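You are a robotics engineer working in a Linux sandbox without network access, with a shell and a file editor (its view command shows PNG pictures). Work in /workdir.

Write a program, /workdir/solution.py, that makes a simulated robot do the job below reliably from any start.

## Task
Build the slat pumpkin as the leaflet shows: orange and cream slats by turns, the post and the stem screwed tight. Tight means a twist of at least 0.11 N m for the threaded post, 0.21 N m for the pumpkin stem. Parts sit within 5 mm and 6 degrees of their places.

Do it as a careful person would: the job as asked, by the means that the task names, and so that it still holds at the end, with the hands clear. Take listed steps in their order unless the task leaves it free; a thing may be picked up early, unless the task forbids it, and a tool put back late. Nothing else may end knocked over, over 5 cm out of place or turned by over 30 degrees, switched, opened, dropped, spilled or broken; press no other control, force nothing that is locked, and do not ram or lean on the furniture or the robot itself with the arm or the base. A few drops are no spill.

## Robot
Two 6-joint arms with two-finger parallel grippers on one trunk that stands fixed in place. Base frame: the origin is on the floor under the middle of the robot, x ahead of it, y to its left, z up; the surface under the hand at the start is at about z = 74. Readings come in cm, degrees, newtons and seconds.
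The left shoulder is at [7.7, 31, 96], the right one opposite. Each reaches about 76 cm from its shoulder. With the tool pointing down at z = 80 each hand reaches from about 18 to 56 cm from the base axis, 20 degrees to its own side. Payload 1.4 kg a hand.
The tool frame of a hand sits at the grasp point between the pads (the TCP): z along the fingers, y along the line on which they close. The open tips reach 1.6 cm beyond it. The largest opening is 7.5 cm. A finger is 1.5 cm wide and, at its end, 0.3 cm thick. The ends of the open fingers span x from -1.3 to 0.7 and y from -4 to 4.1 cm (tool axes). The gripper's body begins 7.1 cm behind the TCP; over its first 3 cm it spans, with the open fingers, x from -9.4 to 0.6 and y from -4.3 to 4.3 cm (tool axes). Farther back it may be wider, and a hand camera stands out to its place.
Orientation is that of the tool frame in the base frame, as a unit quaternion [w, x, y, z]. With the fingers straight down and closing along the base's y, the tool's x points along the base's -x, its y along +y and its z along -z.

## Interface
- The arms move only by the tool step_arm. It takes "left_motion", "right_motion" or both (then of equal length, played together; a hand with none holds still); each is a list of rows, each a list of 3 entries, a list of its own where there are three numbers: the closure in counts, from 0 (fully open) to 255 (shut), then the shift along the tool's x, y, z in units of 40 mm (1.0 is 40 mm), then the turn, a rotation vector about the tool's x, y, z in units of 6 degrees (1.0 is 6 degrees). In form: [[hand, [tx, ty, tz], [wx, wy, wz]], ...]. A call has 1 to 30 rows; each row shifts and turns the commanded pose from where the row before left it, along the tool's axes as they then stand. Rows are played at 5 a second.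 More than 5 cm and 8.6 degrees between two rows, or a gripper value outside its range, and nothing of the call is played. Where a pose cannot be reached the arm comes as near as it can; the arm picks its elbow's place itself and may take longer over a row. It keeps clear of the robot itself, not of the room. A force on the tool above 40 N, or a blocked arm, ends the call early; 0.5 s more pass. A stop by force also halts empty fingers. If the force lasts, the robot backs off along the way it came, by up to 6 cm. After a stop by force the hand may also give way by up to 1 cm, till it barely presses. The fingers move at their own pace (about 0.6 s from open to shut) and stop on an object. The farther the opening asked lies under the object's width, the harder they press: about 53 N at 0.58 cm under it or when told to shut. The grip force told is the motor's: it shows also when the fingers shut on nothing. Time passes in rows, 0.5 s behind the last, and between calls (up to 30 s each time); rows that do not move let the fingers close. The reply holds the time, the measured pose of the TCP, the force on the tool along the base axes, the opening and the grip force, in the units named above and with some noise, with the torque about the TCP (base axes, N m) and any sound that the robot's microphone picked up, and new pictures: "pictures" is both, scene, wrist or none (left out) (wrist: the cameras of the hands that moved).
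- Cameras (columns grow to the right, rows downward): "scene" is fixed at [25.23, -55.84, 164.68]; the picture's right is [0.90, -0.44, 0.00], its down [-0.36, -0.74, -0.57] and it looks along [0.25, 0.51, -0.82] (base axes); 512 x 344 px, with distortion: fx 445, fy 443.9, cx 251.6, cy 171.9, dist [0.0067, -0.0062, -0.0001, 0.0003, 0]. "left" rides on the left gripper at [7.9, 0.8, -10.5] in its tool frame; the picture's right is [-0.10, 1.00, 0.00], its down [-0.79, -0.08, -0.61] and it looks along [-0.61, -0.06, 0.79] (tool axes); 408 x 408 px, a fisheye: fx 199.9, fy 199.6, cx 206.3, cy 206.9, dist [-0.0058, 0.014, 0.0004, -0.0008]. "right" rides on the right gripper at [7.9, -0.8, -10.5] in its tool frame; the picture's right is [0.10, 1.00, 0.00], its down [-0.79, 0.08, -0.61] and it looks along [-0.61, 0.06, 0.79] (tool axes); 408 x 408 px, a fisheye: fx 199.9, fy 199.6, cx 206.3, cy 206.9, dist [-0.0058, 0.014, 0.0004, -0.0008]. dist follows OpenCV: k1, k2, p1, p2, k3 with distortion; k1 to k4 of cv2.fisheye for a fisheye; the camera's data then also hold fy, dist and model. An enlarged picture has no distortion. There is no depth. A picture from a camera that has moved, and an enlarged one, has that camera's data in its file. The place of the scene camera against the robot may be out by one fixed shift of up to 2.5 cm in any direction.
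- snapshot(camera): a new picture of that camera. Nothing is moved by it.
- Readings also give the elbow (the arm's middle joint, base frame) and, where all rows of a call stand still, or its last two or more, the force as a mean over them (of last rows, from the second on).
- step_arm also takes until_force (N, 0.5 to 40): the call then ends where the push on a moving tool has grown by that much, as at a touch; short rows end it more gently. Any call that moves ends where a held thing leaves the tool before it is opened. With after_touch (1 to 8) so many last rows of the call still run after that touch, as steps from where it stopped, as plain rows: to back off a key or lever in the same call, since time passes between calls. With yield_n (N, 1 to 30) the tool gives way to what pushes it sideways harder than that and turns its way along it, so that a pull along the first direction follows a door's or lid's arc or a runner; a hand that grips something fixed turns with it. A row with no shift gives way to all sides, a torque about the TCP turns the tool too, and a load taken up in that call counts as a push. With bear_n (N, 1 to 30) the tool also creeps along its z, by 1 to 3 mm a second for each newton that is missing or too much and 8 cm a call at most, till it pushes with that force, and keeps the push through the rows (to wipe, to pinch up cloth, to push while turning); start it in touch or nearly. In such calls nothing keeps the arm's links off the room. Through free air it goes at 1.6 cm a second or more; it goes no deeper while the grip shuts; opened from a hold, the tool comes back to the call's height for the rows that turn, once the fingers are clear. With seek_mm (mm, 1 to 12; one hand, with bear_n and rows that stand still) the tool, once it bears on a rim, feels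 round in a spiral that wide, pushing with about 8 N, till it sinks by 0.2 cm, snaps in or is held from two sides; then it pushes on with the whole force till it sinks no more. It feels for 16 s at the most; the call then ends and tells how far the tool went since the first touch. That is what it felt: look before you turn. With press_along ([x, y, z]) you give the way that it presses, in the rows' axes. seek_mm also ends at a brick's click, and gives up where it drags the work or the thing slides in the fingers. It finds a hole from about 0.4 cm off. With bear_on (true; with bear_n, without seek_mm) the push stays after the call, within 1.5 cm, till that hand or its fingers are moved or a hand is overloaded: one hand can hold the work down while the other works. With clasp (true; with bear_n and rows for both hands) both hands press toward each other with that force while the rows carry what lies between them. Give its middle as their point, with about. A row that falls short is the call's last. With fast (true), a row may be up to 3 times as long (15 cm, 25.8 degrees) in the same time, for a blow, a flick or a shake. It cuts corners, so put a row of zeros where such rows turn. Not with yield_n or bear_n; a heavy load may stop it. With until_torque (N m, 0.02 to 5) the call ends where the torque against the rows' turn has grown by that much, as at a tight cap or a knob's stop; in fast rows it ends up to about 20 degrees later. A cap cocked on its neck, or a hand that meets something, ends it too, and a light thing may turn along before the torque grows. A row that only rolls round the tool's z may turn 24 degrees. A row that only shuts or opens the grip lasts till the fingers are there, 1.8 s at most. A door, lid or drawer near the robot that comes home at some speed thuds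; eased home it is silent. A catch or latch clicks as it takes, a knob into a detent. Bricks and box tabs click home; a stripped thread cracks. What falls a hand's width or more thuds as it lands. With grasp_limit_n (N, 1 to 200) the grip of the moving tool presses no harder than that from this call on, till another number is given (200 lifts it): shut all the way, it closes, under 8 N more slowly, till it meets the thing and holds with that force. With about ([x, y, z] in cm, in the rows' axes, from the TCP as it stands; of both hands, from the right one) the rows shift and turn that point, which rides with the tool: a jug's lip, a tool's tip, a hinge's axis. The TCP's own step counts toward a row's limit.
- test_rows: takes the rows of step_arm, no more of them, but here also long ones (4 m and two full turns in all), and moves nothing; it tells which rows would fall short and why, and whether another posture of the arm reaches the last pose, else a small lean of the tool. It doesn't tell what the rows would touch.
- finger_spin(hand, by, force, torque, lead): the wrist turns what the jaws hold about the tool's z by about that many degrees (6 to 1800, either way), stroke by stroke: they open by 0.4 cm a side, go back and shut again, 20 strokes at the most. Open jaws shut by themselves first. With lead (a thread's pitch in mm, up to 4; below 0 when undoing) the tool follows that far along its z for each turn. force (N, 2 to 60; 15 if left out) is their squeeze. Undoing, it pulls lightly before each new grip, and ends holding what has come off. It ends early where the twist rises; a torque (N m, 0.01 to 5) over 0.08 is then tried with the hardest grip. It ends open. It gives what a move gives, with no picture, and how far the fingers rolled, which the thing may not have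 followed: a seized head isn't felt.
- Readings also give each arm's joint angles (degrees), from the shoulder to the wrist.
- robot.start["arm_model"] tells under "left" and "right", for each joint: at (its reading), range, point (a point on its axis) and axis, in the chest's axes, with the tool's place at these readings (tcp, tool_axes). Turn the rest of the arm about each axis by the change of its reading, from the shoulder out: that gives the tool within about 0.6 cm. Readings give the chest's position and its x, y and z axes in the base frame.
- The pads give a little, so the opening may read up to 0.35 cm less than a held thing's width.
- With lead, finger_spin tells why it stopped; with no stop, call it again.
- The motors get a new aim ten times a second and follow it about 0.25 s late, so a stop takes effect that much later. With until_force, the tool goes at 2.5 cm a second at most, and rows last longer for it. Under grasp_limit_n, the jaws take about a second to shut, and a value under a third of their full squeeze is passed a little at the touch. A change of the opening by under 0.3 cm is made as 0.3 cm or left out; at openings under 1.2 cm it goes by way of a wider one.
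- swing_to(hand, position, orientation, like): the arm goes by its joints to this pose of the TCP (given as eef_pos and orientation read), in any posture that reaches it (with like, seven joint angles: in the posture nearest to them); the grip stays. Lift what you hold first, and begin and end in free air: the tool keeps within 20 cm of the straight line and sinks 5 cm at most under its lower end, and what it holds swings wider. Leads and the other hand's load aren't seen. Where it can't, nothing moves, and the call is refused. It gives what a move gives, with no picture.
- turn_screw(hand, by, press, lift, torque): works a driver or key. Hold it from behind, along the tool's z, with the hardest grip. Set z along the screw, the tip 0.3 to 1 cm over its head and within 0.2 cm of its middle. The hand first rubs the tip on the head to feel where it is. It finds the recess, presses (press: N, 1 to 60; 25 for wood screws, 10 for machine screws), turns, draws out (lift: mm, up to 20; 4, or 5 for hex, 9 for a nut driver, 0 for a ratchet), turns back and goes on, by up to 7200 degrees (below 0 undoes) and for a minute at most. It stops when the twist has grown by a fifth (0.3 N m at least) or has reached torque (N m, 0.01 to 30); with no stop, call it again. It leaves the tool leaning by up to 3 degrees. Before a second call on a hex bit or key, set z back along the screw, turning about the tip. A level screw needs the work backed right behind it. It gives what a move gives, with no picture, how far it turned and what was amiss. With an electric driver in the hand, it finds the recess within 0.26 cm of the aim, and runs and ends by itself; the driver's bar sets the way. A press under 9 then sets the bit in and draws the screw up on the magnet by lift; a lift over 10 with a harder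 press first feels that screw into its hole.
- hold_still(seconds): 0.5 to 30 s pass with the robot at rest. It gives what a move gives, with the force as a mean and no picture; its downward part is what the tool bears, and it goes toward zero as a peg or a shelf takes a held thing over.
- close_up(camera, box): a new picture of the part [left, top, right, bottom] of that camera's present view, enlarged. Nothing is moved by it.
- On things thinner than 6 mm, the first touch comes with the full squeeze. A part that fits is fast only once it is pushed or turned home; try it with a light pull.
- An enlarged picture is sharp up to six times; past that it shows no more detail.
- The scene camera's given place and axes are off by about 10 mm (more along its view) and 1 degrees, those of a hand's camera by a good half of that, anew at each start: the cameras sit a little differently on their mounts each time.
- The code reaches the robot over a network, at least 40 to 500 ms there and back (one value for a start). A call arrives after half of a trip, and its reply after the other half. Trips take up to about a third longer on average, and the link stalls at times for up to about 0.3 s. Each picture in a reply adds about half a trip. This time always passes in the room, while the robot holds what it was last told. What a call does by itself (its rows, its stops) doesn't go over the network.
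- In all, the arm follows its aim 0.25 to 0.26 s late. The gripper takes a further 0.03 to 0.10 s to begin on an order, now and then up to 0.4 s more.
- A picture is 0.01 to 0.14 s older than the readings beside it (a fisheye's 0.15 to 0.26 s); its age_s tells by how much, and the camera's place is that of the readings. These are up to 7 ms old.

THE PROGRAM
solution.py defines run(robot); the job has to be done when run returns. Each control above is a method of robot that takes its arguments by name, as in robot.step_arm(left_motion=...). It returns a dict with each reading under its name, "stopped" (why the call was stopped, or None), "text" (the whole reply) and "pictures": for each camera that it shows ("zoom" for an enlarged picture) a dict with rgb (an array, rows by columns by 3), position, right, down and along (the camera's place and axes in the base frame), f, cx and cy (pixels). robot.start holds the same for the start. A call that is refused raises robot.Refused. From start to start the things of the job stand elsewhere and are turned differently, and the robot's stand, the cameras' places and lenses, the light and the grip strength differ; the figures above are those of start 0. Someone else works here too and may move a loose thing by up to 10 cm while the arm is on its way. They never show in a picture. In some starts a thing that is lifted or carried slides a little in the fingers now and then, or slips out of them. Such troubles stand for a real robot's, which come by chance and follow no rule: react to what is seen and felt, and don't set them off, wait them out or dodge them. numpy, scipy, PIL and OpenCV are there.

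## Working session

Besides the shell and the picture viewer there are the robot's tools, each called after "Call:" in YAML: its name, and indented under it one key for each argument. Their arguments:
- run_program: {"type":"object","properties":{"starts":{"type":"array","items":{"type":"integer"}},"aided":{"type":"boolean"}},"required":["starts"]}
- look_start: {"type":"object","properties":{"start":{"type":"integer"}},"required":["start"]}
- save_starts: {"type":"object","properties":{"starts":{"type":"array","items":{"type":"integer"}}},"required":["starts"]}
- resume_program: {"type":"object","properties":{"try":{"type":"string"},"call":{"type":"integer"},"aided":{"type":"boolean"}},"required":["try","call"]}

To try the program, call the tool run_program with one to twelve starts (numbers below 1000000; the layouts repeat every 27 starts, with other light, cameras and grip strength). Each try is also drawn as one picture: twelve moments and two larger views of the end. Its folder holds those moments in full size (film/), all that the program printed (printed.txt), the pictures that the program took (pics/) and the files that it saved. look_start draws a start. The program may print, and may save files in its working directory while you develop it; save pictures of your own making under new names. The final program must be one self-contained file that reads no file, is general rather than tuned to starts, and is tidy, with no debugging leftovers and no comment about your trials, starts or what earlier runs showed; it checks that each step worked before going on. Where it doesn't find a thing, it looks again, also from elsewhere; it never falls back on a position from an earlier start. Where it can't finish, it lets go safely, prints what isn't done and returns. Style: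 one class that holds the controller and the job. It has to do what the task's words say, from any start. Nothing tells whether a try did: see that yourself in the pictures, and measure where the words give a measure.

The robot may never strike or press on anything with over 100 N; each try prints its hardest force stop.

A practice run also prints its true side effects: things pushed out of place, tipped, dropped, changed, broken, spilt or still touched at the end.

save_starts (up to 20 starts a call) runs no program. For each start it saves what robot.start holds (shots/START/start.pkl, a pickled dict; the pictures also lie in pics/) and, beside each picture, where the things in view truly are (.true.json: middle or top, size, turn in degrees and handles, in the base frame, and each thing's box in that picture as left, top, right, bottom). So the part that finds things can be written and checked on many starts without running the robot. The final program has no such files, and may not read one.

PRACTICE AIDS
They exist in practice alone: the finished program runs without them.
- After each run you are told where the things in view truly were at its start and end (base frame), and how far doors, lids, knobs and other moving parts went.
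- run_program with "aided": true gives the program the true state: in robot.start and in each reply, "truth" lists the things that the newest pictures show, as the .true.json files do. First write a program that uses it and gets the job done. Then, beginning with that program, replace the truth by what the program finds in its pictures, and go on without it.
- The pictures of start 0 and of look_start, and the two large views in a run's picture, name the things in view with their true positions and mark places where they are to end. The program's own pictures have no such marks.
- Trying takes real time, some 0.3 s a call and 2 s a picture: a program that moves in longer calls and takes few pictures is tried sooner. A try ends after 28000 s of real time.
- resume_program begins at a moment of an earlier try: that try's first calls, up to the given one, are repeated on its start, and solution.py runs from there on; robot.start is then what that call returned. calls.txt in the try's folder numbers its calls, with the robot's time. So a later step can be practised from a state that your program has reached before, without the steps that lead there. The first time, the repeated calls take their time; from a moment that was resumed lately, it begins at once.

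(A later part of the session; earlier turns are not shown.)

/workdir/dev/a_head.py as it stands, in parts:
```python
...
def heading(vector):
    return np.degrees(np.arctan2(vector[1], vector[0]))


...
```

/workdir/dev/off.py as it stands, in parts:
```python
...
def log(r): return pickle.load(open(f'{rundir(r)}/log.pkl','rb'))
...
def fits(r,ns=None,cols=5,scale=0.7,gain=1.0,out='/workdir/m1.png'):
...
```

```bash
cd /workdir/dev; cat e_slats.py f_job.py z_dev.py e23.py mk.sh o.sh; cat off.py
```

```text
    # ---- Steps 3 and 4: the slats ----

    def survey_rack(self, arm):
        """Finds the five slats in the rack on this hand's side."""
        for y, height in ((24, 101), (17, 99), (31, 103)):
            middle = np.array([48.0, y * arm.side, RACK_TOP])
            self.travel(arm, self.within_reach(arm, self.viewing_pose(arm, middle + [2, 0, 5], 0, 25, height)))
            view = self.close_up(arm, [middle + [x, y, z] for x in (-6, 10) for y in (-17, 17) for z in (0, 13)], 0)
            poses = poses_about(upright(middle), 9, 20.5, step=RACK_PITCH / 16)
            scores = outline_scores(view, SLAT_EDGES, poses, 0.13).reshape(-1, 161)
            rows = sum(scores[:, 16 * k:16 * k + 97] for k in range(5)) / 5
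            row, column = np.unravel_index(rows.argmax(), rows.shape)
            found = poses.reshape(-1, 161, 4, 4)[row, column:column + 65:16]
            if rows.max() > 0.35 and scores[row, column:column + 65:16].min() > 0.2:
                return [SimpleNamespace(arm=arm, pose=pose, redness=slat_redness(view, pose)) for pose in found]
        raise RuntimeError(f'the {arm.name} rack of slats was not found')

    def survey_racks(self):
        """Finds all ten slats; the five redder ones are the orange ones."""
        self.racked = self.survey_rack(self.right) + self.survey_rack(self.left)
        for rank, slat in enumerate(sorted(self.racked, key=lambda slat: slat.redness)):
            slat.colour = 'cream' if rank < 5 else 'orange'

    def slot_pose(self, slot, disc=None):
        """The pose of a slat that sits in this slot."""
        return (self.disc if disc is None else disc) @ upright([0, 0, 0], 36 * slot)

    def pick_slat(self, slat):
        """Lifts a slat out of its rack. Gives its pose in the tool's frame, or None if the fingers are empty."""
        arm, planned = slat.arm, inverse(tool_pose(SLAT_GRIP, 0, SLAT_PITCH))
        arm.closure = closure_for(2.8)
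        self.travel(arm, shifted(slat.pose @ inverse(planned), [-2, 0, 8]))
        view = self.close_up(arm, carry(slat.pose, SLAT_EDGES[:, 0]), 20)
        poses = poses_about(slat.pose, 1.6, 1.6)
        guess = poses[outline_scores(view, SLAT_EDGES, poses, 0.1).argmax()]
        pose, share, _ = fit_outline(view, SLAT_EDGES, guess, [0.5, 0.5, 0.15, 0.5, 0.3, 2], pivot=(5, 0, 0))
        if share < 0.4:
            return None
        grip = pose @ inverse(planned)
        self.glide(arm, shifted(grip, 5.5 * UP), rest=0)
        self.land(arm, shifted(grip, 2.5 * UP), grip, pace=0.7)
        self.set_fingers(arm, 0)
        held = inverse(self.hand(arm)) @ pose
        held = frame(held[:3, 3] * [1, 0, 1], turn(gap(planned, held)[3:] * [0, 1, 0]) @ planned[:3, :3])
        lifted = shifted(self.hand(arm), 3 * UP)
        self.glide(arm, lifted, pace=0.7, rest=0)
        if not self.holds(arm):
            self.set_fingers(arm, 2.8)
            return None
        self.load = moved_edges(held, SLAT_EDGES)
        self.glide(arm, shifted(lifted, [-9, 0, CLEAR + 11.5 - lifted[2, 3]]), pace=2.5, rest=0)
        return held

    def sight_held_slat(self, view, arm, held):
        """Measures, by the foot of its inner edge, how the slat has turned in the fingers."""
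        hand = self.hand(arm)
        leans = np.arange(-10, 10.1, 0.4)
        poses = [hand @ held @ frame(SLAT_GRIP, turn([0, lean, 0])) @ frame(-SLAT_GRIP) for lean in leans]
        guess = poses[(outline_scores(view, SLAT_FOOT_EDGES, poses, 0.06) - 0.005 * np.abs(leans)).argmax()]
        pose, share, _ = fit_outline(view, SLAT_FOOT_EDGES, guess, [0.1, 0.15, 0.02, 0.6, 0.8, 0.2],
                                     (0.2, 0.12, 0.08), pivot=SLAT_GRIP)
        return inverse(hand) @ pose if share > 0.4 else held

    @staticmethod
    def slat_over(seat, held, out, aside, up, lean=10.0, tilt=0.0):
        """The tool's pose that has the tab's outer end so far from where it enters the slot."""
        corner = frame([TAB_CORNER[0] + out, aside, up], turn([tilt, lean, 0]))
        return seat @ corner @ frame(-TAB_CORNER) @ inverse(held)

    def insert_slat(self, arm, seat, held, side):
        """Sets the tab's lowest corner down beside the slot, slides it in and presses the slat home."""
        tip = carry(held, TAB_CORNER)

        def at(out, aside, up, lean=10.0, tilt=6.0):
            return self.slat_over(seat, held, out, side * aside, up, lean, -side * tilt)

        def tip_now():
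            return (carry(inverse(seat) @ self.hand(arm), tip) - [TAB_CORNER[0], 0, 0]) * [1, side, 1]

        def lead(out, aside, down):
            return self.push_lead(arm, tip, seat[:3, :3] @ [out, side * aside, -down])

        wanted, aimed = np.array([-0.12, -0.2, 0.0]), np.array([-0.12, -0.2, 0.0])
        self.land(arm, at(-0.12, -0.2, 1.5), at(-0.12, -0.2, 0.45))
        aimed += (wanted + 0.45 * UP - tip_now()) * [0.8, 0.8, 0]
        for _ in range(4):
            self.peck(arm, at(*aimed), 1.2, 0.4)
            landed = tip_now()
            if (np.abs(landed - wanted) < [0.15, 0.15, 0.25]).all() or landed[2] < -0.3 and abs(landed[1]) < 0.15:
                break
            aimed += 0.9 * (wanted - landed) * [1, 1, 0] + max(0, landed[2] - 0.1) * UP
            wanted[2] = aimed[2]
        resting = arm.aim.copy()
        for force in np.arange(1.2, 4.1, 0.55):
            self.ease(arm, resting + lead(0.3 * force, force, 0.5), 2)
            slid = tip_now()[1] - 0.16 * force
            if slid > 1.2:
                return False
            if slid > max(-0.05, landed[1] + 0.1) or tip_now()[2] < landed[2] - 0.2:
                break
        out, level = tip_now()[0], max(landed[2], wanted[2] - 0.15)
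        self.ease(arm, resting + lead(1.8, 0.8, 2.0), 3)
        self.glide(arm, at(out, slid, level - 0.2, 9, 0), start=at(out, slid, level), lead=lead(1.3, 0.4, 2))
        self.glide(arm, at(0, slid, level - 0.5, 3, 0), at(0, slid, level - 1.3, 0, 0), pace=0.25,
                   start=at(out, slid, level - 0.2, 9, 0), lead=lead(0.7, 0, 2.5))
        self.ease(arm, arm.aim + lead(-0.7, 0, 1.5), 2)
        return tip_now()[2] < level - 0.85

    def set_slat(self, arm, held, slot):
        """Carries the held slat to its slot and seats it there."""
        def beside(up):
            return self.slat_over(self.slot_pose(slot), held, 3.0, 0, up)

        self.travel(arm, self.within_reach(arm, beside(CLEAR - DISC_TOP)))
        view = self.close_up(arm, circle(self.disc[:3, 3], DISC_RADIUS + 2), 4)
        cover(view, carry(self.hand(arm) @ held, SLAT_EDGES[:, 0]))
        self.sight_work(view, 2.0)
        side = 1 if wrap(heading(self.slot_pose(slot)[:3, 0]) - self.facing(arm, self.disc[:3, 3])) > 0 else -1
        for attempt in range(8):
            if not self.holds(arm):
                raise RuntimeError('a slat slipped out')
            self.glide(arm, beside(1.5), pace=2.0, rest=2)
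            view = self.close_up(arm, carry(self.slot_pose(slot), [[x, y, 0] for x in (0, 9) for y in (-5, 5)]), 2)
            held = self.sight_held_slat(view, arm, held)
            cover(view, carry(self.hand(arm) @ held, SLAT_EDGES[:, 0]))
            seat = self.slot_pose(slot, self.sight_work(view, 1.6))
            if self.insert_slat(arm, seat, held, side if attempt % 3 < 2 else -side):
                self.release(arm, 1.9)
                self.lift(arm, 4.5)
                return
            self.ease(arm, arm.motors, 2)
            self.lift(arm, DISC_TOP + 1.4 - carry(self.hand(arm) @ held, TAB_CORNER)[2], pace=0.6)
        raise RuntimeError('a slat did not go into its slot')

    def fit_slats(self, colour):
        """Sets the five slats of this colour into every other slot."""
        slots = [slot for slot in LEFT_FIRST if slot % 2 == (colour == 'orange') and slot not in self.filled]
        slats = sorted((slat for slat in self.racked if slat.colour == colour),
                       key=lambda slat: (slat.arm is self.right, abs(slat.pose[1, 3])))
        jobs = sorted(zip(slots, slats), key=lambda job: job[1].arm is not self.busy)
        for slot, slat in jobs:
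            for _ in range(3):
                held = self.pick_slat(slat)
                if held is not None:
                    break
            else:
                raise RuntimeError(f'one of the {colour} slats could not be picked up')
            self.racked = [other for other in self.racked if other is not slat]
            self.set_slat(slat.arm, held, slot)
            self.filled[slot] = colour

    # ---- The whole job ----

    def let_go(self):
        """Sets down whatever is held, beside the pumpkin, and parks the hand."""
        arm = self.busy
        if arm is None:
            return
        if self.load is not None and self.holds(arm):
            self.lift(arm, 3)
            pitch = np.degrees(np.arccos(-self.hand(arm)[2, 2]))
            spot = tool_pose([34, 24 * arm.side, TABLE], 0, pitch)
            self.travel(arm, shifted(spot, (self.hang(spot) + 2) * UP))
            self.lift(arm, -2.3, pace=0.4)
        self.release(arm, min(7.5, self.width(arm) + 1.5))
        self.lift(arm, 5)
        self.park(arm)

    def steps(self):
        return [('the disc', self.place_disc), ('the post', self.fit_post),
                ('the orange slats', lambda: self.fit_slats('orange')),
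                ('the cream slats', lambda: self.fit_slats('cream')),
                ('the leaf cap', self.fit_cap), ('the stem', self.fit_stem)]

    def build(self):
        steps = self.steps()
        try:
            while steps:
                steps[0][1]()
                steps.pop(0)
            print('The pumpkin is built.')
        except (RuntimeError, self.robot.Refused) as trouble:
            print(f'Stopped: {trouble}. Not done: {", ".join(name for name, _ in steps)}.')
        self.let_go()


import sys, pickle, os, traceback, time
np.set_printoptions(precision=2, suppress=True, linewidth=170)
class Dev(PumpkinBuilder):
    def __init__(self, robot, state=None):
        self.log=[]; self.truth={}; self.out=open('out.txt','w',buffering=1); self.ncall=0
        if state:
            if isinstance(state,tuple): self.__dict__.update(pickle.loads(pickle.load(open(f'/workdir/runs/{state[0]}/states.pkl','rb'))[state[1]]))
            else: self.__dict__.update(pickle.load(open(state,'rb')))
            self.robot=robot
            if 'left_eef_pos' in robot.start: self.reading=robot.start
        else: super().__init__(robot)
        for k,v in dict(load=None,cap_set=False,busy=None,post_set=False,racked=[],filled={},watch=None).items(): self.__dict__.setdefault(k,v)
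        for a in (self.left,self.right): a.lens.rgb=np.zeros((408,408,0))
        self.states={}
        self.note_truth(robot.start)
    def say(self,*a): print('[%d %.0f]'%(self.ncall,self.reading['time']),*a,file=self.out)
    def note_truth(self,r):
        if r.get('truth'):
            self.things=r['truth']
            for t in r['truth']: self.truth[t['name']]=t
    def call(self, control, **kw):
        r=super().call(control,**kw); self.ncall+=1; self.note_truth(r)
        e={k:v for k,v in r.items() if k!='pictures'}
        pics={c:dict(p,rgb=cv2.imencode('.png',p['rgb'])[1].tobytes()) for c,p in (r.get('pictures') or {}).items()}
        self.log.append(dict(n=self.ncall,control=control,kw=kw,reply=e,pics=pics,disc=self.disc,
            arms={a.name:dict(motors=a.motors.copy(),aim=a.aim.copy(),way=a.way.copy(),hand=self.hand(a),camera=self.camera(a),mount=a.mount) for a in (self.left,self.right)}))
        for l in r['text'].split('\n'):
            k=l.split(':')[0]
            if not (k=='time' or k.startswith(('left_','right_','chest')) or 'joints allow' in l or 'cx and cy of its own' in l or l.startswith('truth') or not l.strip()): self.say('   >',l[:300])
        if control!='step_arm': self.keep()
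        return r
    def play(self,*a,**k):
        r=super().play(*a,**k); self.keep()
        if self.watch:
            arm=a[0]; seat,held,pt,ref=self.watch; S=inverse(seat)@self.hand(arm)@held; tip=carry(held,pt)
            A=np.array([self.push_lead(arm,tip,seat[:3,k]) for k in range(3)]).T
            F=np.linalg.lstsq(A/FRICTION[:,None],(arm.aim-arm.motors)/FRICTION,rcond=None)[0]
            self.say('   .',carry(S,pt)-ref,turn_vector(S).round(1),'F',F.round(1))
        return r
    def insert_slat(self,arm,seat,held,side):
        self.watch=(seat,held,TAB_CORNER,[4.85,0,0]); r=super().insert_slat(arm,seat,held,side); self.watch=None
        self.say('INSERT',side,r); return r
    def sight_held_slat(self,view,arm,held):
        h=super().sight_held_slat(view,arm,held); D=inverse(held)@h; self.say('held',h is not held,'tab',carry(D,TAB_CORNER)-TAB_CORNER,turn_vector(D)); self.log[-1]['fit2']=(SLAT_FOOT_EDGES,self.hand(arm)@h); return h
    def sight_slots(self,view,*a):
        p=super().sight_slots(view,*a); self.log[-1]['fit']=('slots',p); self.log[-1]['hidden']=np.packbits(view.hidden)
        self.say('disc',None if p is None else (p[:3,3],turn_vector(p))); return p
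    def sight_held(self,view,arm,part,held):
        h=super().sight_held(view,arm,part,held); D=inverse(held)@h; self.say('held',part.name,h is not held,D[:3,3],turn_vector(D)); self.log[-1]['fit2']=(part.edges,self.hand(arm)@h); return h
    def sight_top(self,view,*a):
        p=super().sight_top(view,*a); self.log[-1]['fit']=(moved_edges(CAP_SEAT,CAP_EDGES) if self.cap_set else np.vstack([SHOULDER_EDGES,STUD_EDGES]),p); self.log[-1]['hidden']=np.packbits(view.hidden)
        self.say('top',None if p is None else (carry(p,[0,0,STUD_TIP]),turn_vector(p))); return p
    def sight_part(self,arm,part,pose,doubt):
        p=super().sight_part(arm,part,pose,doubt); self.log[-1]['fit']=(part.shown,p); self.say('part',part.name,None if p is None else (p[:3,3],turn_vector(p))); return p
    def twist(self,arm,place,span,press):
        t=super().twist(arm,place,span,press); self.say('twist',round(span),press,np.array(t),'lag',round((abs(arm.aim[5]-arm.motors[5])-0.45)*0.175,2),self.disc[:2,3],'z',self.hand(arm)[2,3].round(2),'F',self.reading[arm.name+'_force'],'M',self.reading[arm.name+'_moment'],self.width(arm)); return t
    def set_on_stud(self,arm,part,held,yaw):
        self.pk=(part,held); h=super().set_on_stud(arm,part,held,yaw); self.pk=None; self.say('ONSTUD',part.name); return h
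    def peck(self,arm,pose,rise,sink):
        super().peck(arm,pose,rise,sink)
        if getattr(self,'pk',None): self.say('peck',carry(self.hand(arm),self.pk[1][:3,3]),'aimed',carry(pose,self.pk[1][:3,3]))
    def grip_part(self,part,pose,arm,yaw,pitch):
        h=super().grip_part(part,pose,arm,yaw,pitch); self.say('GRIP',part.name,arm.name,round(yaw),pitch,self.width(arm),None if h is None else carry(h,[0,0,part.grip])); return h
    def drag_disc(self,arm):
        r=super().drag_disc(arm); self.say('DRAG',r,self.disc[:3,3]); return r
    def sight_disc(self,arm,doubt):
        p=super().sight_disc(arm,doubt); self.log[-1]['fit']=('slots',p); self.say('sd',arm.name,None if p is None else p[:3,3]); return p
    def pick_slat(self,slat):
        h=super().pick_slat(slat); self.say('PICKED',slat.arm.name,slat.colour,round(slat.redness,2),slat.pose[:3,3],self.width(slat.arm),None if h is None else carry(h,SLAT_GRIP)); return h
    def set_slat(self,arm,held,slot):
        self.say('SLOT',slot,arm.name); self.held=held; self.keep(); super().set_slat(arm,held,slot)
    def light(self):
        d={k:v for k,v in self.__dict__.items() if k not in('robot','log','out','states')}
        d['reading']={k:v for k,v in self.reading.items() if k!='pictures'}
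        return pickle.dumps(d)
    def keep(self): self.states[self.ncall]=self.light()
    def show(self,arm,tag=''):
        H=self.hand(arm); r=self.reading; n=arm.name
        self.say(tag,n,'p',H[:3,3],'q-aim',arm.motors-arm.aim,'F',r[n+'_force'],'M',r[n+'_moment'],'w',r[n+'_width'],r[n+'_finger_force'])
    def tell(self,*names,cam='scene'):
        self.call('snapshot',camera=cam)
        for t in self.things:
            if any(n in t['name'] for n in names): self.say('   T',t['name'],t['centre'],t['yaw'],t['tilt'],t['foot_top_z'],{k:v for k,v in t.items() if k not in('name','centre','yaw','tilt','foot_top_z','size','box')})
    def checkpoint(self,tag):
        self.keep(); open(f'state_{tag}.pkl','wb').write(self.light()); self.say('CHECKPOINT',tag,'call',self.ncall)
    def finish(self): pickle.dump(self.log,open('log.pkl','wb')); pickle.dump(self.states,open('states.pkl','wb'))
def devrun(robot,f,state=None):
    d=Dev(robot,state)
    try: f(d)
    except Exception: d.say(traceback.format_exc()); print('EXC',traceback.format_exc()[-300:])
    finally: d.finish()
def job(d,first=0):
    for name,step in d.steps()[first:]:
        d.say('STEP',name); d.keep(); step()
        if d.robot.start.get('truth'): d.tell('disc','post')
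    d.let_go(); print('done')
def run(robot): devrun(robot,job)
#!/bin/bash
cd /workdir/dev; cat [a-y]_*.py z_dev.py "$@" > ../solution.py; cat [a-y]_*.py > sol.py; python3 -m py_compile ../solution.py
#!/bin/bash
cat /workdir/runs/$1*/out.txt | grep -v 'taken\|True$' | sed 's/\] \[/][/g; s/  */ /g; s/\[ /[/g; s/ \]/]/g; s/array//g; s/np.float64//g' | cut -c1-${2:-200}
import sys,glob,pickle
from sol import *
from PIL import Image
np.set_printoptions(precision=2, suppress=True, linewidth=170)
def rundir(r): return (glob.glob(f'/workdir/runs/{r}') or glob.glob(f'/workdir/runs/{r}*'))[0]
def state(r,tag):
    b=PumpkinBuilder.__new__(PumpkinBuilder); b.__dict__.update(pickle.load(open(f'{rundir(r)}/state_{tag}.pkl','rb'))); return b
def log(r): return pickle.load(open(f'{rundir(r)}/log.pkl','rb'))
def pic(e):
    c,p=list(e['pics'].items())[0]; p=dict(p,rgb=cv2.imdecode(np.frombuffer(p['rgb'],np.uint8),1)); cam=e['kw'].get('camera',c)
    return make_view(p,e['arms'][cam]['camera'] if cam!='scene' else None)
def mont(ims,out='/workdir/m1.png',cols=4,labels=None,scale=1):
    sys.path.insert(0,'/workdir'); from mont import mont as m
    m([np.clip(i,0,255).astype(np.uint8) for i in ims],out,cols,scale,[str(l) for l in labels] if labels is not None else None)
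def sheet(r,ns=None,out='/workdir/m1.png',cols=4,scale=1):
    L=[e for e in log(r) if e['pics'] and (ns is None or e['n'] in ns)]
    mont([pic(e).rgb for e in L],out,cols,[e['n'] for e in L],scale)
def draw(im,view,pts,col=(0,255,0),k=1):
    for u in project(view,pts): cv2.circle(im,(int(round((u[0]+.5)*k-.5)),int(round((u[1]+.5)*k-.5))),0 if k==1 else 1,col,-1)
    return im
def overlay(view,edges,pose,col=(0,255,0),im=None):
    im=np.clip(view.rgb,0,255).astype(np.uint8).copy() if im is None else im
    o=edges[on_outline(edges,carry(inverse(pose),view.pose[:3,3]))]; px=project(view,carry(pose,o[:,0])); px=px[in_sight(view,px)]
    for u in px: cv2.circle(im,(int(round(u[0])),int(round(u[1]))),1,col,-1)
    return im
def fits(r,ns=None,cols=5,scale=0.7,gain=1.0,out='/workdir/m1.png'):
    ims=[];lab=[]
    for e in log(r):
        if not e['pics'] or e['control']!='close_up' or (ns is not None and e['n'] not in ns): continue
        v=pic(e); im=np.clip(v.rgb*gain,0,255).astype(np.uint8)
        if 'hidden' in e:
            v.hidden=np.unpackbits(e['hidden'])[:v.hidden.size].reshape(v.hidden.shape)
            cv2.drawContours(im,cv2.findContours(v.hidden,cv2.RETR_LIST,cv2.CHAIN_APPROX_NONE)[0],-1,(0,120,255),1)
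        if 'fit' in e and e['fit'][1] is not None:
            k,p=e['fit']; E={'slat':SLAT_EDGES,'slots':np.vstack([slot_edges(range(10)),DISC_EDGES])}[k] if isinstance(k,str) else k
            overlay(v,E,p,im=im)
        if 'fit2' in e: v.hidden[:]=0; overlay(v,*e['fit2'],col=(0,255,255),im=im)
        ims.append(im); lab.append(e['n'])
    mont(ims,out,cols,lab,scale)
def at(r,n):
    b=PumpkinBuilder.__new__(PumpkinBuilder); b.__dict__.update(pickle.loads(pickle.load(open(rundir(r)+'/states.pkl','rb'))[n])); return b
```

```bash
cd /workdir/dev; ls /workdir/ /workdir/runs 2>/dev/null | head -80; ./o.sh 028_start0 200 | head -120
```

```text
/workdir/:
__pycache__
dev
m1.png
m2.png
mont.py
pics
runs
shots
solution.py
start0

/workdir/runs:
003_start15
003_start18
004_start26
005_start24
005_start6
006_start24
006_start6
007_start26
008_start1
008_start2
008_start26
008_start3
008_start4
009_start3
010_start3
011_start3
012_start3
013_start3
014_start3
015_start3
016_start3
016_start7
017_start3
018_start3
019_start3
020_start3
021_start3
022_start3
023_start3
024_start3
025_start3
026_start3
027_start3
028_start0
028_start1
028_start13
028_start21
[0 0] STEP the disc
[16 28] sd left [54.91 6.48 76.91]
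[19 32] sd left [55.11 7.19 76.43]
[28 51] DRAG True [33.01 0.16 76.4]
[32 57] sd left [33.61 0.41 76.47]
[34 60] sd left [33.17 0.26 76.52]
[36 64] sd left [33.48 0.13 76.66]
[38 67] sd left [33.82 -0.06 76.58]
[40 72] sd left [33.17 0.07 76.67]
[42 75] sd left [33.05 -0.14 76.65]
[44 78] sd left [33.22 -0.42 76.66]
[49 90] sd right [31.62 0.37 76.31]
[51 94] sd right [33.24 -0.02 76.27]
[53 97] sd right [33.33 0.15 76.55]
[55 100] sd right [33.39 0.52 76.57]
[57 105] sd right [33.36 0.13 76.67]
[59 109] sd right [33.01 0.09 76.47]
[61 111] sd right [32.95 0.33 76.53]
[62 111] T slotted disc [33.2, 0.4, 75.8] -18.0 0 [74.0, 77.6] {}
[62 111] T threaded post [62.5, 25.0, 82.2] -90.0 0 [74.6, 89.9] {}
[62 111] STEP the post
[71 126] part post (([62.34, 25.48, 74.3]), ([0.67, -0.13, -1.51]))
[74 131] part post None
[74 131] GRIP post left -5 28 7.5 None
[78 135] part post (([62.34, 25.52, 74.29]), ([0.72, -0.15, -3.89]))
[81 140] part post (([62.37, 25.34, 74.21]), ([0.76, 0.08, 2.8]))
[86 147] GRIP post left -5 28 1.78 [0.37 0. 0.37]
[91 158] held post True [0.49 0.09 -0.77][0.19 -2.68 0.39]
[91 158] disc (([33. , 0.43, 76.5]), ([-0.14, -0.05, 17.17]))
[93 162] peck [32.41 0.22 77.75] aimed [32.56 0.29 78.49]
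[93 162] ONSTUD post
[100 176] disc (([33.05, 0.36, 76.54]), ([-0.45, 0.12, 17.07]))
[106 188] Traceback (most recent call last):
 File "solution.py", line 1498, in devrun
 try: f(d)
 ~^^^
 File "solution.py", line 1503, in job
 d.say('STEP',name); d.keep(); step()
 ~~~~^^
 File "solution.py", line 1188, in fit_post
 self.screw_tight(arm, POST, 12.6, 0.2)
 ~~~~~~~~~~~~~~~~^^^^^^^^^^^^^^^^^^^^^^
 File "solution.py", line 1168, in screw_tight
 twists = self.twist(arm, height, 180, press)
 File "solution.py", line 1465, in twist
 t=super().twist(arm,place,span,press); self.say('twist',round(span),press,np.(t),'lag',round((abs(arm.aim[5]-arm.motors[5])-0.45)*0.175,2),self.disc[:2,3],'z',self.hand(arm)[2,3].round(2),'F',self.re
 File "solution.py", line 1140, in twist
 raise RuntimeError('nothing to turn')
RuntimeError: nothing to turn
```

```bash
cd /workdir/dev; for s in 1 13 21; do echo == $s; ./o.sh 028_start$s 200 | sed -n '/STEP the post/,/Traceback/p'; done; python3 -c "
from off import *
fits('028_start0',[71,74,78,81,91,100],cols=3,scale=1)
"; ls ../runs/028_start0 ../runs/028_start0/film
```

```text
== 1
[60 105] STEP the post
[70 123] part post (([62.09, 20.83, 74.27]), ([0.65, -0.1 , -4.51]))
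[73 128] part post (([62.25, 20.6 , 74.68]), ([0.68, 0.01, -0.29]))
[78 135] GRIP post left -9 30 1.76 [0.21 0. 0.28]
[83 146] held post True [-0.26 -0.01 -0.15][0.04 2.94 -0.03]
[83 146] disc (([33.57, -0.05, 76.43]), ([0.07, 0.09, 15.7]))
[85 150] peck [34.13 -0.22 78.17] aimed [33.82 -0.01 77.79]
[87 154] peck [33.6 0.19 78.13] aimed [33.57 0.16 77.79]
[89 158] peck [33.87 0.05 78.12] aimed [33.74 0. 77.79]
[91 161] peck [33.79 -0.09 78.12] aimed [33.94 -0.04 77.79]
[93 165] peck [33.82 -0.06 78.13] aimed [33.67 0.02 77.79]
[95 168] peck [34.05 0.17 78.16] aimed [33.84 0.27 77.79]
[97 172] peck [33.45 0.14 77.02] aimed [33.51 -0.12 77.79]
[97 172] ONSTUD post
[104 186] disc (([33.72, -0.14, 76.46]), ([-0.28, 0.01, 15.42]))
[110 198] Traceback (most recent call last):
[60 100] STEP the post
[72 120] part post (([62.7 , 15.74, 74.28]), ([0.39, -0.08, -1.26]))
[75 124] part post None
[75 124] GRIP post left -14 34 7.5 None
[83 131] part post (([62.65, 15.69, 74.26]), ([0.41, -0.07, -0.81]))
[86 135] part post (([62.46, 15.55, 74.23]), ([0.58, -0.12, -2.52]))
[91 142] GRIP post left -14 34 1.77 [0.28 0. 0.2]
[96 152] held post True [0.86 0.24 -0.72][1.04 -6.8 0.21]
[96 152] disc (([33.07, -0.41, 76.44]), ([0.09, -0.04, 17.24]))
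[98 156] peck [32.34 -0.8 78.54] aimed [32.34 -0.72 78.46]
[100 159] peck [32.27 -0.83 78.56] aimed [32.33 -0.66 78.46]
[102 163] peck [32.32 -0.74 78.56] aimed [32.38 -0.58 78.46]
[104 166] peck [32.61 -0.66 78.53] aimed [32.62 -0.55 78.46]
[106 170] peck [31.98 -0.69 77.57] aimed [32.11 -0.6 78.46]
[106 170] ONSTUD post
[111 180] > heard: thud, thud
[113 183] disc (([33.11, -0.5 , 76.43]), ([-0.36, 0.09, 16.95]))
[119 194] Traceback (most recent call last):
== 13
[60 100] STEP the post
[72 120] part post (([62.7 , 15.74, 74.28]), ([0.39, -0.08, -1.26]))
[75 124] part post None
[75 124] GRIP post left -14 34 7.5 None
[83 131] part post (([62.65, 15.69, 74.26]), ([0.41, -0.07, -0.81]))
[86 135] part post (([62.46, 15.55, 74.23]), ([0.58, -0.12, -2.52]))
[91 142] GRIP post left -14 34 1.77 [0.28 0. 0.2]
[96 152] held post True [0.86 0.24 -0.72][1.04 -6.8 0.21]
[96 152] disc (([33.07, -0.41, 76.44]), ([0.09, -0.04, 17.24]))
[98 156] peck [32.34 -0.8 78.54] aimed [32.34 -0.72 78.46]
[100 159] peck [32.27 -0.83 78.56] aimed [32.33 -0.66 78.46]
[102 163] peck [32.32 -0.74 78.56] aimed [32.38 -0.58 78.46]
[104 166] peck [32.61 -0.66 78.53] aimed [32.62 -0.55 78.46]
[106 170] peck [31.98 -0.69 77.57] aimed [32.11 -0.6 78.46]
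[106 170] ONSTUD post
[111 180] > heard: thud, thud
[113 183] disc (([33.11, -0.5 , 76.43]), ([-0.36, 0.09, 16.95]))
[119 194] Traceback (most recent call last):
== 21
[61 102] STEP the post
[72 118] part post (([62.52, 25.56, 74.5]), ([0.51, 0.11, -2.59]))
[75 122] part post (([62.47, 25.73, 74.1]), ([0.77, 0.11, -4.75]))
[80 128] GRIP post left -5 28 1.78 [0.02 0. 0.06]
[85 140] held post True [0.21 -0.08 -0.46][-0.23 0.34 -0.93]
[85 140] disc (([33.35, 0.76, 76.53]), ([-0.01, -0.15, 21.45]))
[87 144] peck [33.03 1.04 77.72] aimed [33.13 0.8 78.19]
[87 144] ONSTUD post
[94 157] disc (([33.34, 0.6 , 76.48]), ([-0.51, 0.18, 21.2]))
[100 168] Traceback (most recent call last):
../runs/028_start0:
calls.txt
film
film.png
log.pkl
out.txt
pics
printed.txt
solution.py
states.pkl

../runs/028_start0/film:
00_0s.png
01_12s.png
02_32s.png
03_47s.png
04_67s.png
05_78s.png
06_97s.png
07_111s.png
08_129s.png
09_146s.png
10_179s.png
11_188s.png
```

View /workdir/m1.png

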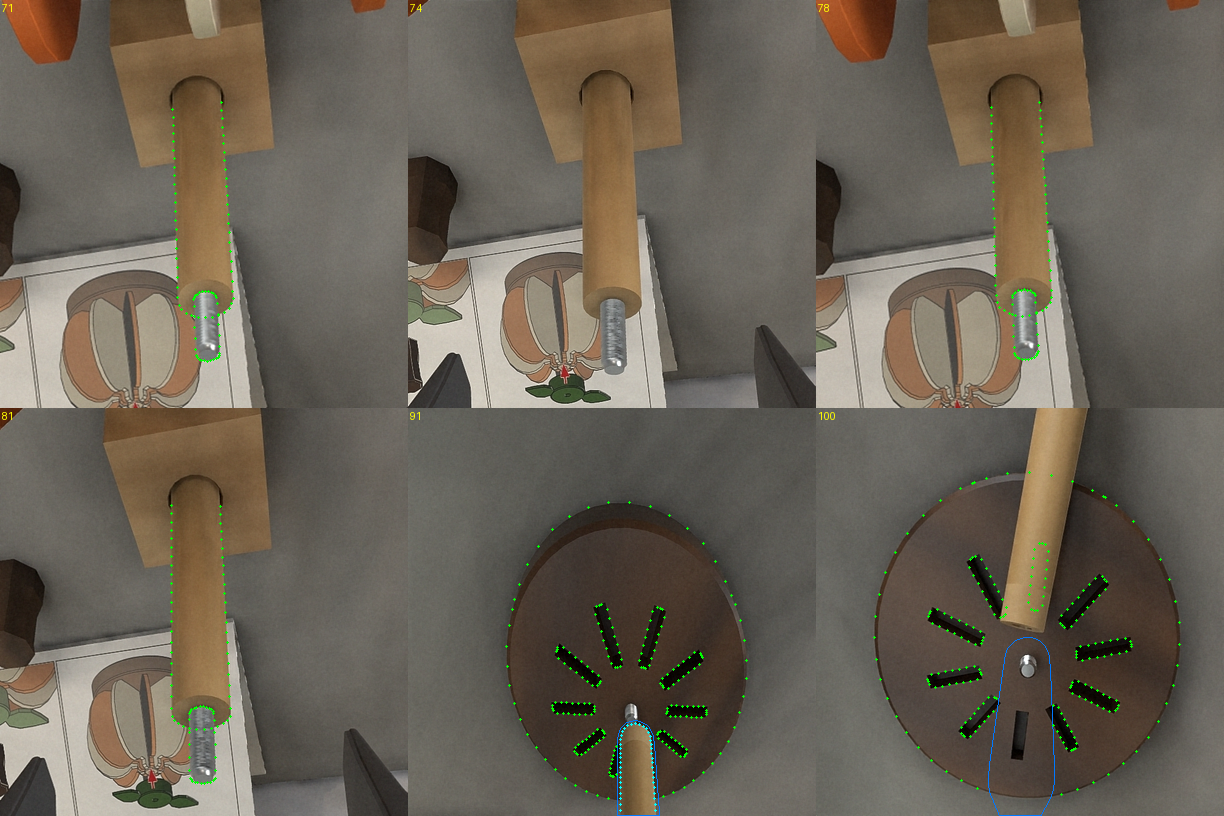

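```bash
cd /workdir/dev; cat > t40.py <<'E'
from off import *
import sys
r=sys.argv[1]; a,b=int(sys.argv[2]),int(sys.argv[3]); n=sys.argv[4]
for e in log(r):
    if a<=e['n']<=b:
        R=e['reply']; H=e['arms'][n]['hand']
        t=[(x['name'][:6],x['centre'],x['tilt'],x['foot_top_z']) for x in R.get('truth') or [] if 'post' in x['name'] or 'disc' in x['name']]
        print(e['n'],e['control'],len(e['kw'].get(n+'_motion',[])),'t',R['time'],H[:3,3],'yaw',round(heading(H[:3,2]-H[:3,0]),1),'pitch',round(np.degrees(np.arccos(-H[2,2])),1),'w',R[n+'_width'],'F',R[n+'_force'],'M',R[n+'_moment'],R['stopped'],t)
E
python3 t40.py 028_start1 78 105 left; python3 t40.py 028_start0 86 100 left; cat e6.py e7.py e8.py | head -150
```

```text
78 step_arm 2 t 135.1 [62.29 20.54 87.73] yaw -8.8 pitch 30.0 w 1.76 F [7.1, -0.8, 1.1] M [-0.01, 0.04, -0.06] None [('slotte', [33.6, 0.0, 75.8], 0, [74.0, 77.6]), ('thread', [62.5, 20.1, 82.3], 1, [74.6, 89.9])]
79 step_arm 5 t 136.8 [62.09 20.48 91.73] yaw -8.8 pitch 29.9 w 1.76 F [-11.4, 1.3, -3.9] M [-0.06, -0.09, -0.05] None [('slotte', [33.6, 0.0, 75.8], 0, [74.0, 77.6]), ('thread', [62.4, 20.2, 86.3], 1, [78.6, 93.9])]
80 step_arm 26 t 142.7 [41.89  9.79 94.59] yaw -8.6 pitch 29.6 w 1.76 F [6.3, -3.1, 0.3] M [0.09, 0.09, -0.11] None [('slotte', [33.6, 0.0, 75.8], 0, [74.0, 77.6]), ('thread', [41.8, 9.7, 88.9], 0, [81.2, 96.5])]
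81 step_arm 7 t 144.9 [33.7  -0.19 93.79] yaw 8.7 pitch 30.1 w 1.76 F [-4.1, 7.5, -3.2] M [-0.09, -0.01, -0.01] None [('slotte', [33.6, 0.0, 75.8], 0, [74.0, 77.6]), ('thread', [33.6, -0.2, 87.8], 0, [80.2, 95.5])]
82 step_arm 3 t 146.1 [33.53 -0.25 92.68] yaw 8.2 pitch 30.0 w 1.76 F [1.6, -2.7, 0.9] M [0.06, 0.01, -0.03] None [('slotte', [33.6, 0.0, 75.8], 0, [74.0, 77.6]), ('thread', [33.5, -0.2, 86.8], 0, [79.1, 94.4])]
86 step_arm 2 t 147.3 [62.52 25.15 87.41] yaw -4.5 pitch 28.3 w 1.78 F [0.2, 0.1, 2.5] M [0.0, 0.13, 0.04] None [('slotte', [33.2, 0.4, 75.8], 0, [74.0, 77.6]), ('thread', [62.5, 25.0, 82.3], 0, [74.6, 89.9])]
87 step_arm 5 t 149.0 [62.55 25.   91.44] yaw -4.7 pitch 28.6 w 1.78 F [-10.0, 1.2, -2.8] M [0.06, -0.05, 0.03] None [('slotte', [33.2, 0.4, 75.8], 0, [74.0, 77.6]), ('thread', [62.6, 25.0, 86.3], 1, [78.6, 93.9])]
88 step_arm 24 t 154.6 [42.18 14.87 94.85] yaw -4.5 pitch 28.2 w 1.78 F [5.9, -3.0, 1.7] M [0.02, 0.12, -0.09] None [('slotte', [33.2, 0.4, 75.8], 0, [74.0, 77.6]), ('thread', [42.1, 14.7, 89.6], 0, [81.9, 97.2])]
89 step_arm 9 t 157.1 [33.15  0.47 94.08] yaw 7.7 pitch 28.6 w 1.78 F [-3.7, 7.4, -2.6] M [-0.1, -0.01, -0.11] None [('slotte', [33.2, 0.4, 75.8], 0, [74.0, 77.6]), ('thread', [33.2, 0.5, 88.6], 1, [80.9, 96.2])]
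90 step_arm 3 t 158.3 [33.06  0.43 92.81] yaw 7.3 pitch 28.5 w 1.78 F [-0.7, -0.6, 2.1] M [0.07, 0.05, 0.06] None [('slotte', [33.2, 0.4, 75.8], 0, [74.0, 77.6]), ('thread', [33.1, 0.4, 87.3], 1, [79.6, 95.0])]
def prepare(d):
    for arm in (d.left,d.right):
        d.swing(arm,d.park_pose(arm),tool_pose([25,25*arm.side,88],-50*arm.side,0),rest=2,pace=3.5); d.say('fingers',d.sight_fingers(arm)); d.swing(arm,d.park_pose(arm),pace=3.5)
    d.tell('disc'); t=d.truth['slotted disc']; c=np.array(t['centre']); c[2]=DISC_TOP
    d.calibrate(); d.disc_moved(upright(c+[1,1,0],0))
    arm=d.left if c[1]>0 else d.right
    yaw=d.facing(arm,c)
    for pitch,z,doubt in ((25,97,6),(30,89,3)):
        d.swing(arm,d.within_reach(arm,d.viewing_pose(arm,d.disc[:3,3],yaw,pitch,z)),rest=2); d.say(d.sight_disc(arm,doubt) is not None); d.calibrate(); d.say(d.disc[:3,3],arm.errors)
    d.set_fingers(arm,3.0)
    for pitch in range(15,60,2):
        g=tool_pose([0,0,0],yaw,pitch); g=shifted(g,d.disc[:3,3]+[0,0,0.2]+0.25*outward(yaw)-carry(g,[0.68,0,1.58]))
        if d.motors_for(arm,shifted(g,[0,0,5]),4) is not None: break
    d.say('pitch',pitch)
    d.glide(arm,shifted(g,[0,0,5]),shifted(g,[0,0,2])); d.say('settle',d.settle(arm,shifted(g,[0,0,2])))
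    d.glide(arm,g,pace=0.5); d.say('settle',d.settle(arm,g,tolerance=0.12))
    d.set_fingers(arm,0); d.show(arm)
    held=inverse(d.hand(arm))@d.disc
    dy=wrap(18-heading(d.disc[:3,0]),36)
    goal=upright(WORK_SPOT,heading(d.disc[:3,0])+dy)
    d.glide(arm,shifted(d.hand(arm),[-6,0,0]),goal@inverse(held),pace=1.0); d.show(arm); d.say('settle',d.settle(arm,goal@inverse(held),tolerance=0.2))
    d.set_fingers(arm,3.0); d.glide(arm,shifted(d.hand(arm),[0,0,10])); d.set_fingers(arm,7.5); d.tell('disc')
    d.disc_moved(goal)
    for a in (arm,d.left if arm is d.right else d.right):
        f=d.facing(a,WORK_SPOT)
        for k,(dyaw,pitch,z) in enumerate(((-45,20,97),(0,30,88),(-50,10,90),(-100,12,93),(10,5,87),(60,15,89),(100,12,92))):
            d.swing(a,d.within_reach(a,d.viewing_pose(a,WORK_SPOT,f+dyaw*a.side,pitch,z)),rest=2,pace=3.5); d.say(d.sight_disc(a,6.0 if k==0 else 2.0) is not None)
            if k==0: d.calibrate()
        d.swing(a,d.park_pose(a),pace=3.5)
    t0=time.time(); m=d.calibrate(); d.say('cal',time.time()-t0,np.std(m),np.abs(m).max(),d.disc[:3,3],heading(d.disc[:3,0]),'\n',d.left.errors,'\n',d.right.errors); d.tell('disc')
    d.checkpoint('cal')
def job(d):
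    prepare(d)
    arm=d.left; c=np.array(d.truth['threaded post']['centre']); yaw=d.facing(arm,c)
    box=lambda z0,z1,r=2.5: np.vstack([circle([c[0],c[1],z0],r),circle([c[0],c[1],z1],r)])
    d.swing(arm,tool_pose([45,c[1]-6,99],20,40),rest=2); d.close_up(arm,box(74,90))
    for pitch in range(25,60):
        g=tool_pose([c[0],c[1],87.3],yaw,pitch)
        if d.motors_for(arm,shifted(g,[0,0,5]),3) is not None: break
    d.say('pitch',pitch,'cam',carry(g,CAMERA_PLACE))
    d.set_fingers(arm,4.5)
    d.swing(arm,nudged(shifted(g,[0,0,3]),[0,0,-6,0,0,0]),rest=2); d.close_up(arm,box(74,90))
    d.glide(arm,shifted(g,[0,0,3.5])); d.settle(arm,shifted(g,[0,0,3.5])); d.close_up(arm,box(84,90)); d.tell('post')
    d.glide(arm,g,pace=0.7); d.show(arm); d.say('settle',d.settle(arm,g)); d.close_up(arm,box(78,90)); d.call('close_up',camera='scene',box=[0,0,512,344])
    d.set_fingers(arm,0); d.show(arm); d.tell('post')
    held=inverse(d.hand(arm))@upright([c[0],c[1],74.6])
    d.glide(arm,shifted(g,[0,0,4.5]),pace=0.7); d.show(arm); d.tell('post')
    p=shifted(g,[0,0,4.5]); p1=shifted(p,[-3,-9,0]); p2=shifted(p,[-20,-10,0])
    d.glide(arm,d.within_reach(arm,p1),p2); d.tell('post')
    over=upright(d.disc[:3,3]+[0,0,3],-25)@inverse(held)
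    d.glide(arm,over); d.say('settle',d.settle(arm,over,point=held[:3,3])); d.tell('post','disc'); d.held=held
    c=d.disc[:3,3]; d.close_up(arm,box(76,92,3)); d.close_up(arm,box(76,81,2))
    o=d.right; d.swing(o,d.viewing_pose(o,c+[0,0,3],50,35,83,dip=15),rest=2); d.close_up(o,box(76,92,3)); d.close_up(o,box(76,81,2))
    d.checkpoint('post')
def run(robot): devrun(robot,job)
def job(d):
    arm=d.left; o=d.right; held=d.held; c=d.disc[:3,3]
    box=lambda z0,z1,r=2.5: np.vstack([circle([c[0],c[1],z0],r),circle([c[0],c[1],z1],r)])
    d.glide(o,shifted(d.hand(o),[0,-12,0])); d.swing(o,d.viewing_pose(o,c+[0,0,1],95,45,88,dip=18),rest=2); d.show(o)
    at=lambda h,yaw: upright(c+[0,0,h],yaw)@inverse(held)
    d.glide(arm,at(1.8,20)); d.say('settle',d.settle(arm,at(1.7,20),point=held[:3,3])); d.tell('post'); d.show(arm)
    for h in (1.3,0.9,0.5,0.1,-0.3):
        d.glide(arm,at(h,20),pace=0.2,start=at(h+0.4,20),rest=3); d.show(arm,h); d.tell('post')
    d.close_up(o,box(76,80,1.5))
    for yaw in (-10,-40,-70):
        d.glide(arm,*[at(-0.3,y) for y in np.arange(yaw+25,yaw-1,-5)],start=at(-0.3,yaw+30),rest=3); d.show(arm,yaw); d.tell('post','disc')
    d.close_up(o,box(76,80,1.5))
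    d.set_fingers(arm,4.0); d.tell('post','disc'); d.show(arm)
    d.glide(arm,shifted(d.hand(arm),[0,0,6])); d.tell('post','disc'); d.close_up(o,box(76,80,1.5))
    d.checkpoint('stand')
def run(robot): devrun(robot,job,'/workdir/runs/009_start3/state_post.pkl')
def rel(d):
    d.call('snapshot',camera='scene'); p,q=d.truth['threaded post'],d.truth['slotted disc']
    return 'post',p['centre'],p['tilt'],'disc',q['centre'],q['yaw'],'rel',wrap(p['yaw']-q['yaw'])
def job(d):
    arm=d.left; o=d.right; c=np.array([33.2,-0.8,76.4]); d.swing(o,d.park_pose(o))
    f=d.facing(arm,c); at=lambda z,yaw: tool_pose([c[0],c[1],z],f+yaw,0)
    d.glide(arm,d.within_reach(arm,at(95,0))); d.glide(arm,at(90,0),at(89,0),pace=0.7); d.set_fingers(arm,3.6)
    for k in range(7):
        d.glide(arm,*[at(89,y) for y in (0,50,100)]); d.say('settle',d.settle(arm,at(89,100),tolerance=0.15,tries=3)); d.set_fingers(arm,0,40); z=d.hand(arm)[2,3]-(0.6 if k<5 else 1.2)
        d.glide(arm,at(z,100))
        for y in (100,50,0,-50):
            d.glide(arm,at(z,y-50),start=at(z,y)); r=d.reading; d.say(k,y-50,d.hand(arm)[:3,3],(arm.motors-arm.aim)[5].round(2),r['left_force'],r['left_moment'],*(rel(d) if y in (50,-50) else ''))
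        d.glide(arm,shifted(d.hand(arm),[0,0,0.1])); d.set_fingers(arm,3.6); d.say(*rel(d)); c[:2]=d.truth['threaded post']['centre'][:2]
        d.checkpoint('spun')
def run(robot): devrun(robot,job,('011_start3',145))Traceback (most recent call last):
  File "/workdir/dev/t40.py", line 8, in <module>
    print(e['n'],e['control'],len(e['kw'].get(n+'_motion',[])),'t',R['time'],H[:3,3],'yaw',round(heading(H[:3,2]-H[:3,0]),1),'pitch',round(np.degrees(np.arccos(-H[2,2])),1),'w',R[n+'_width'],'F',R[n+'_force'],'M',R[n+'_moment'],R['stopped'],t)
                                                                   ~^^^^^^^^
KeyError: 'time'
Traceback (most recent call last):
  File "/workdir/dev/t40.py", line 8, in <module>
    print(e['n'],e['control'],len(e['kw'].get(n+'_motion',[])),'t',R['time'],H[:3,3],'yaw',round(heading(H[:3,2]-H[:3,0]),1),'pitch',round(np.degrees(np.arccos(-H[2,2])),1),'w',R[n+'_width'],'F',R[n+'_force'],'M',R[n+'_moment'],R['stopped'],t)
                                                                   ~^^^^^^^^
KeyError: 'time'
```

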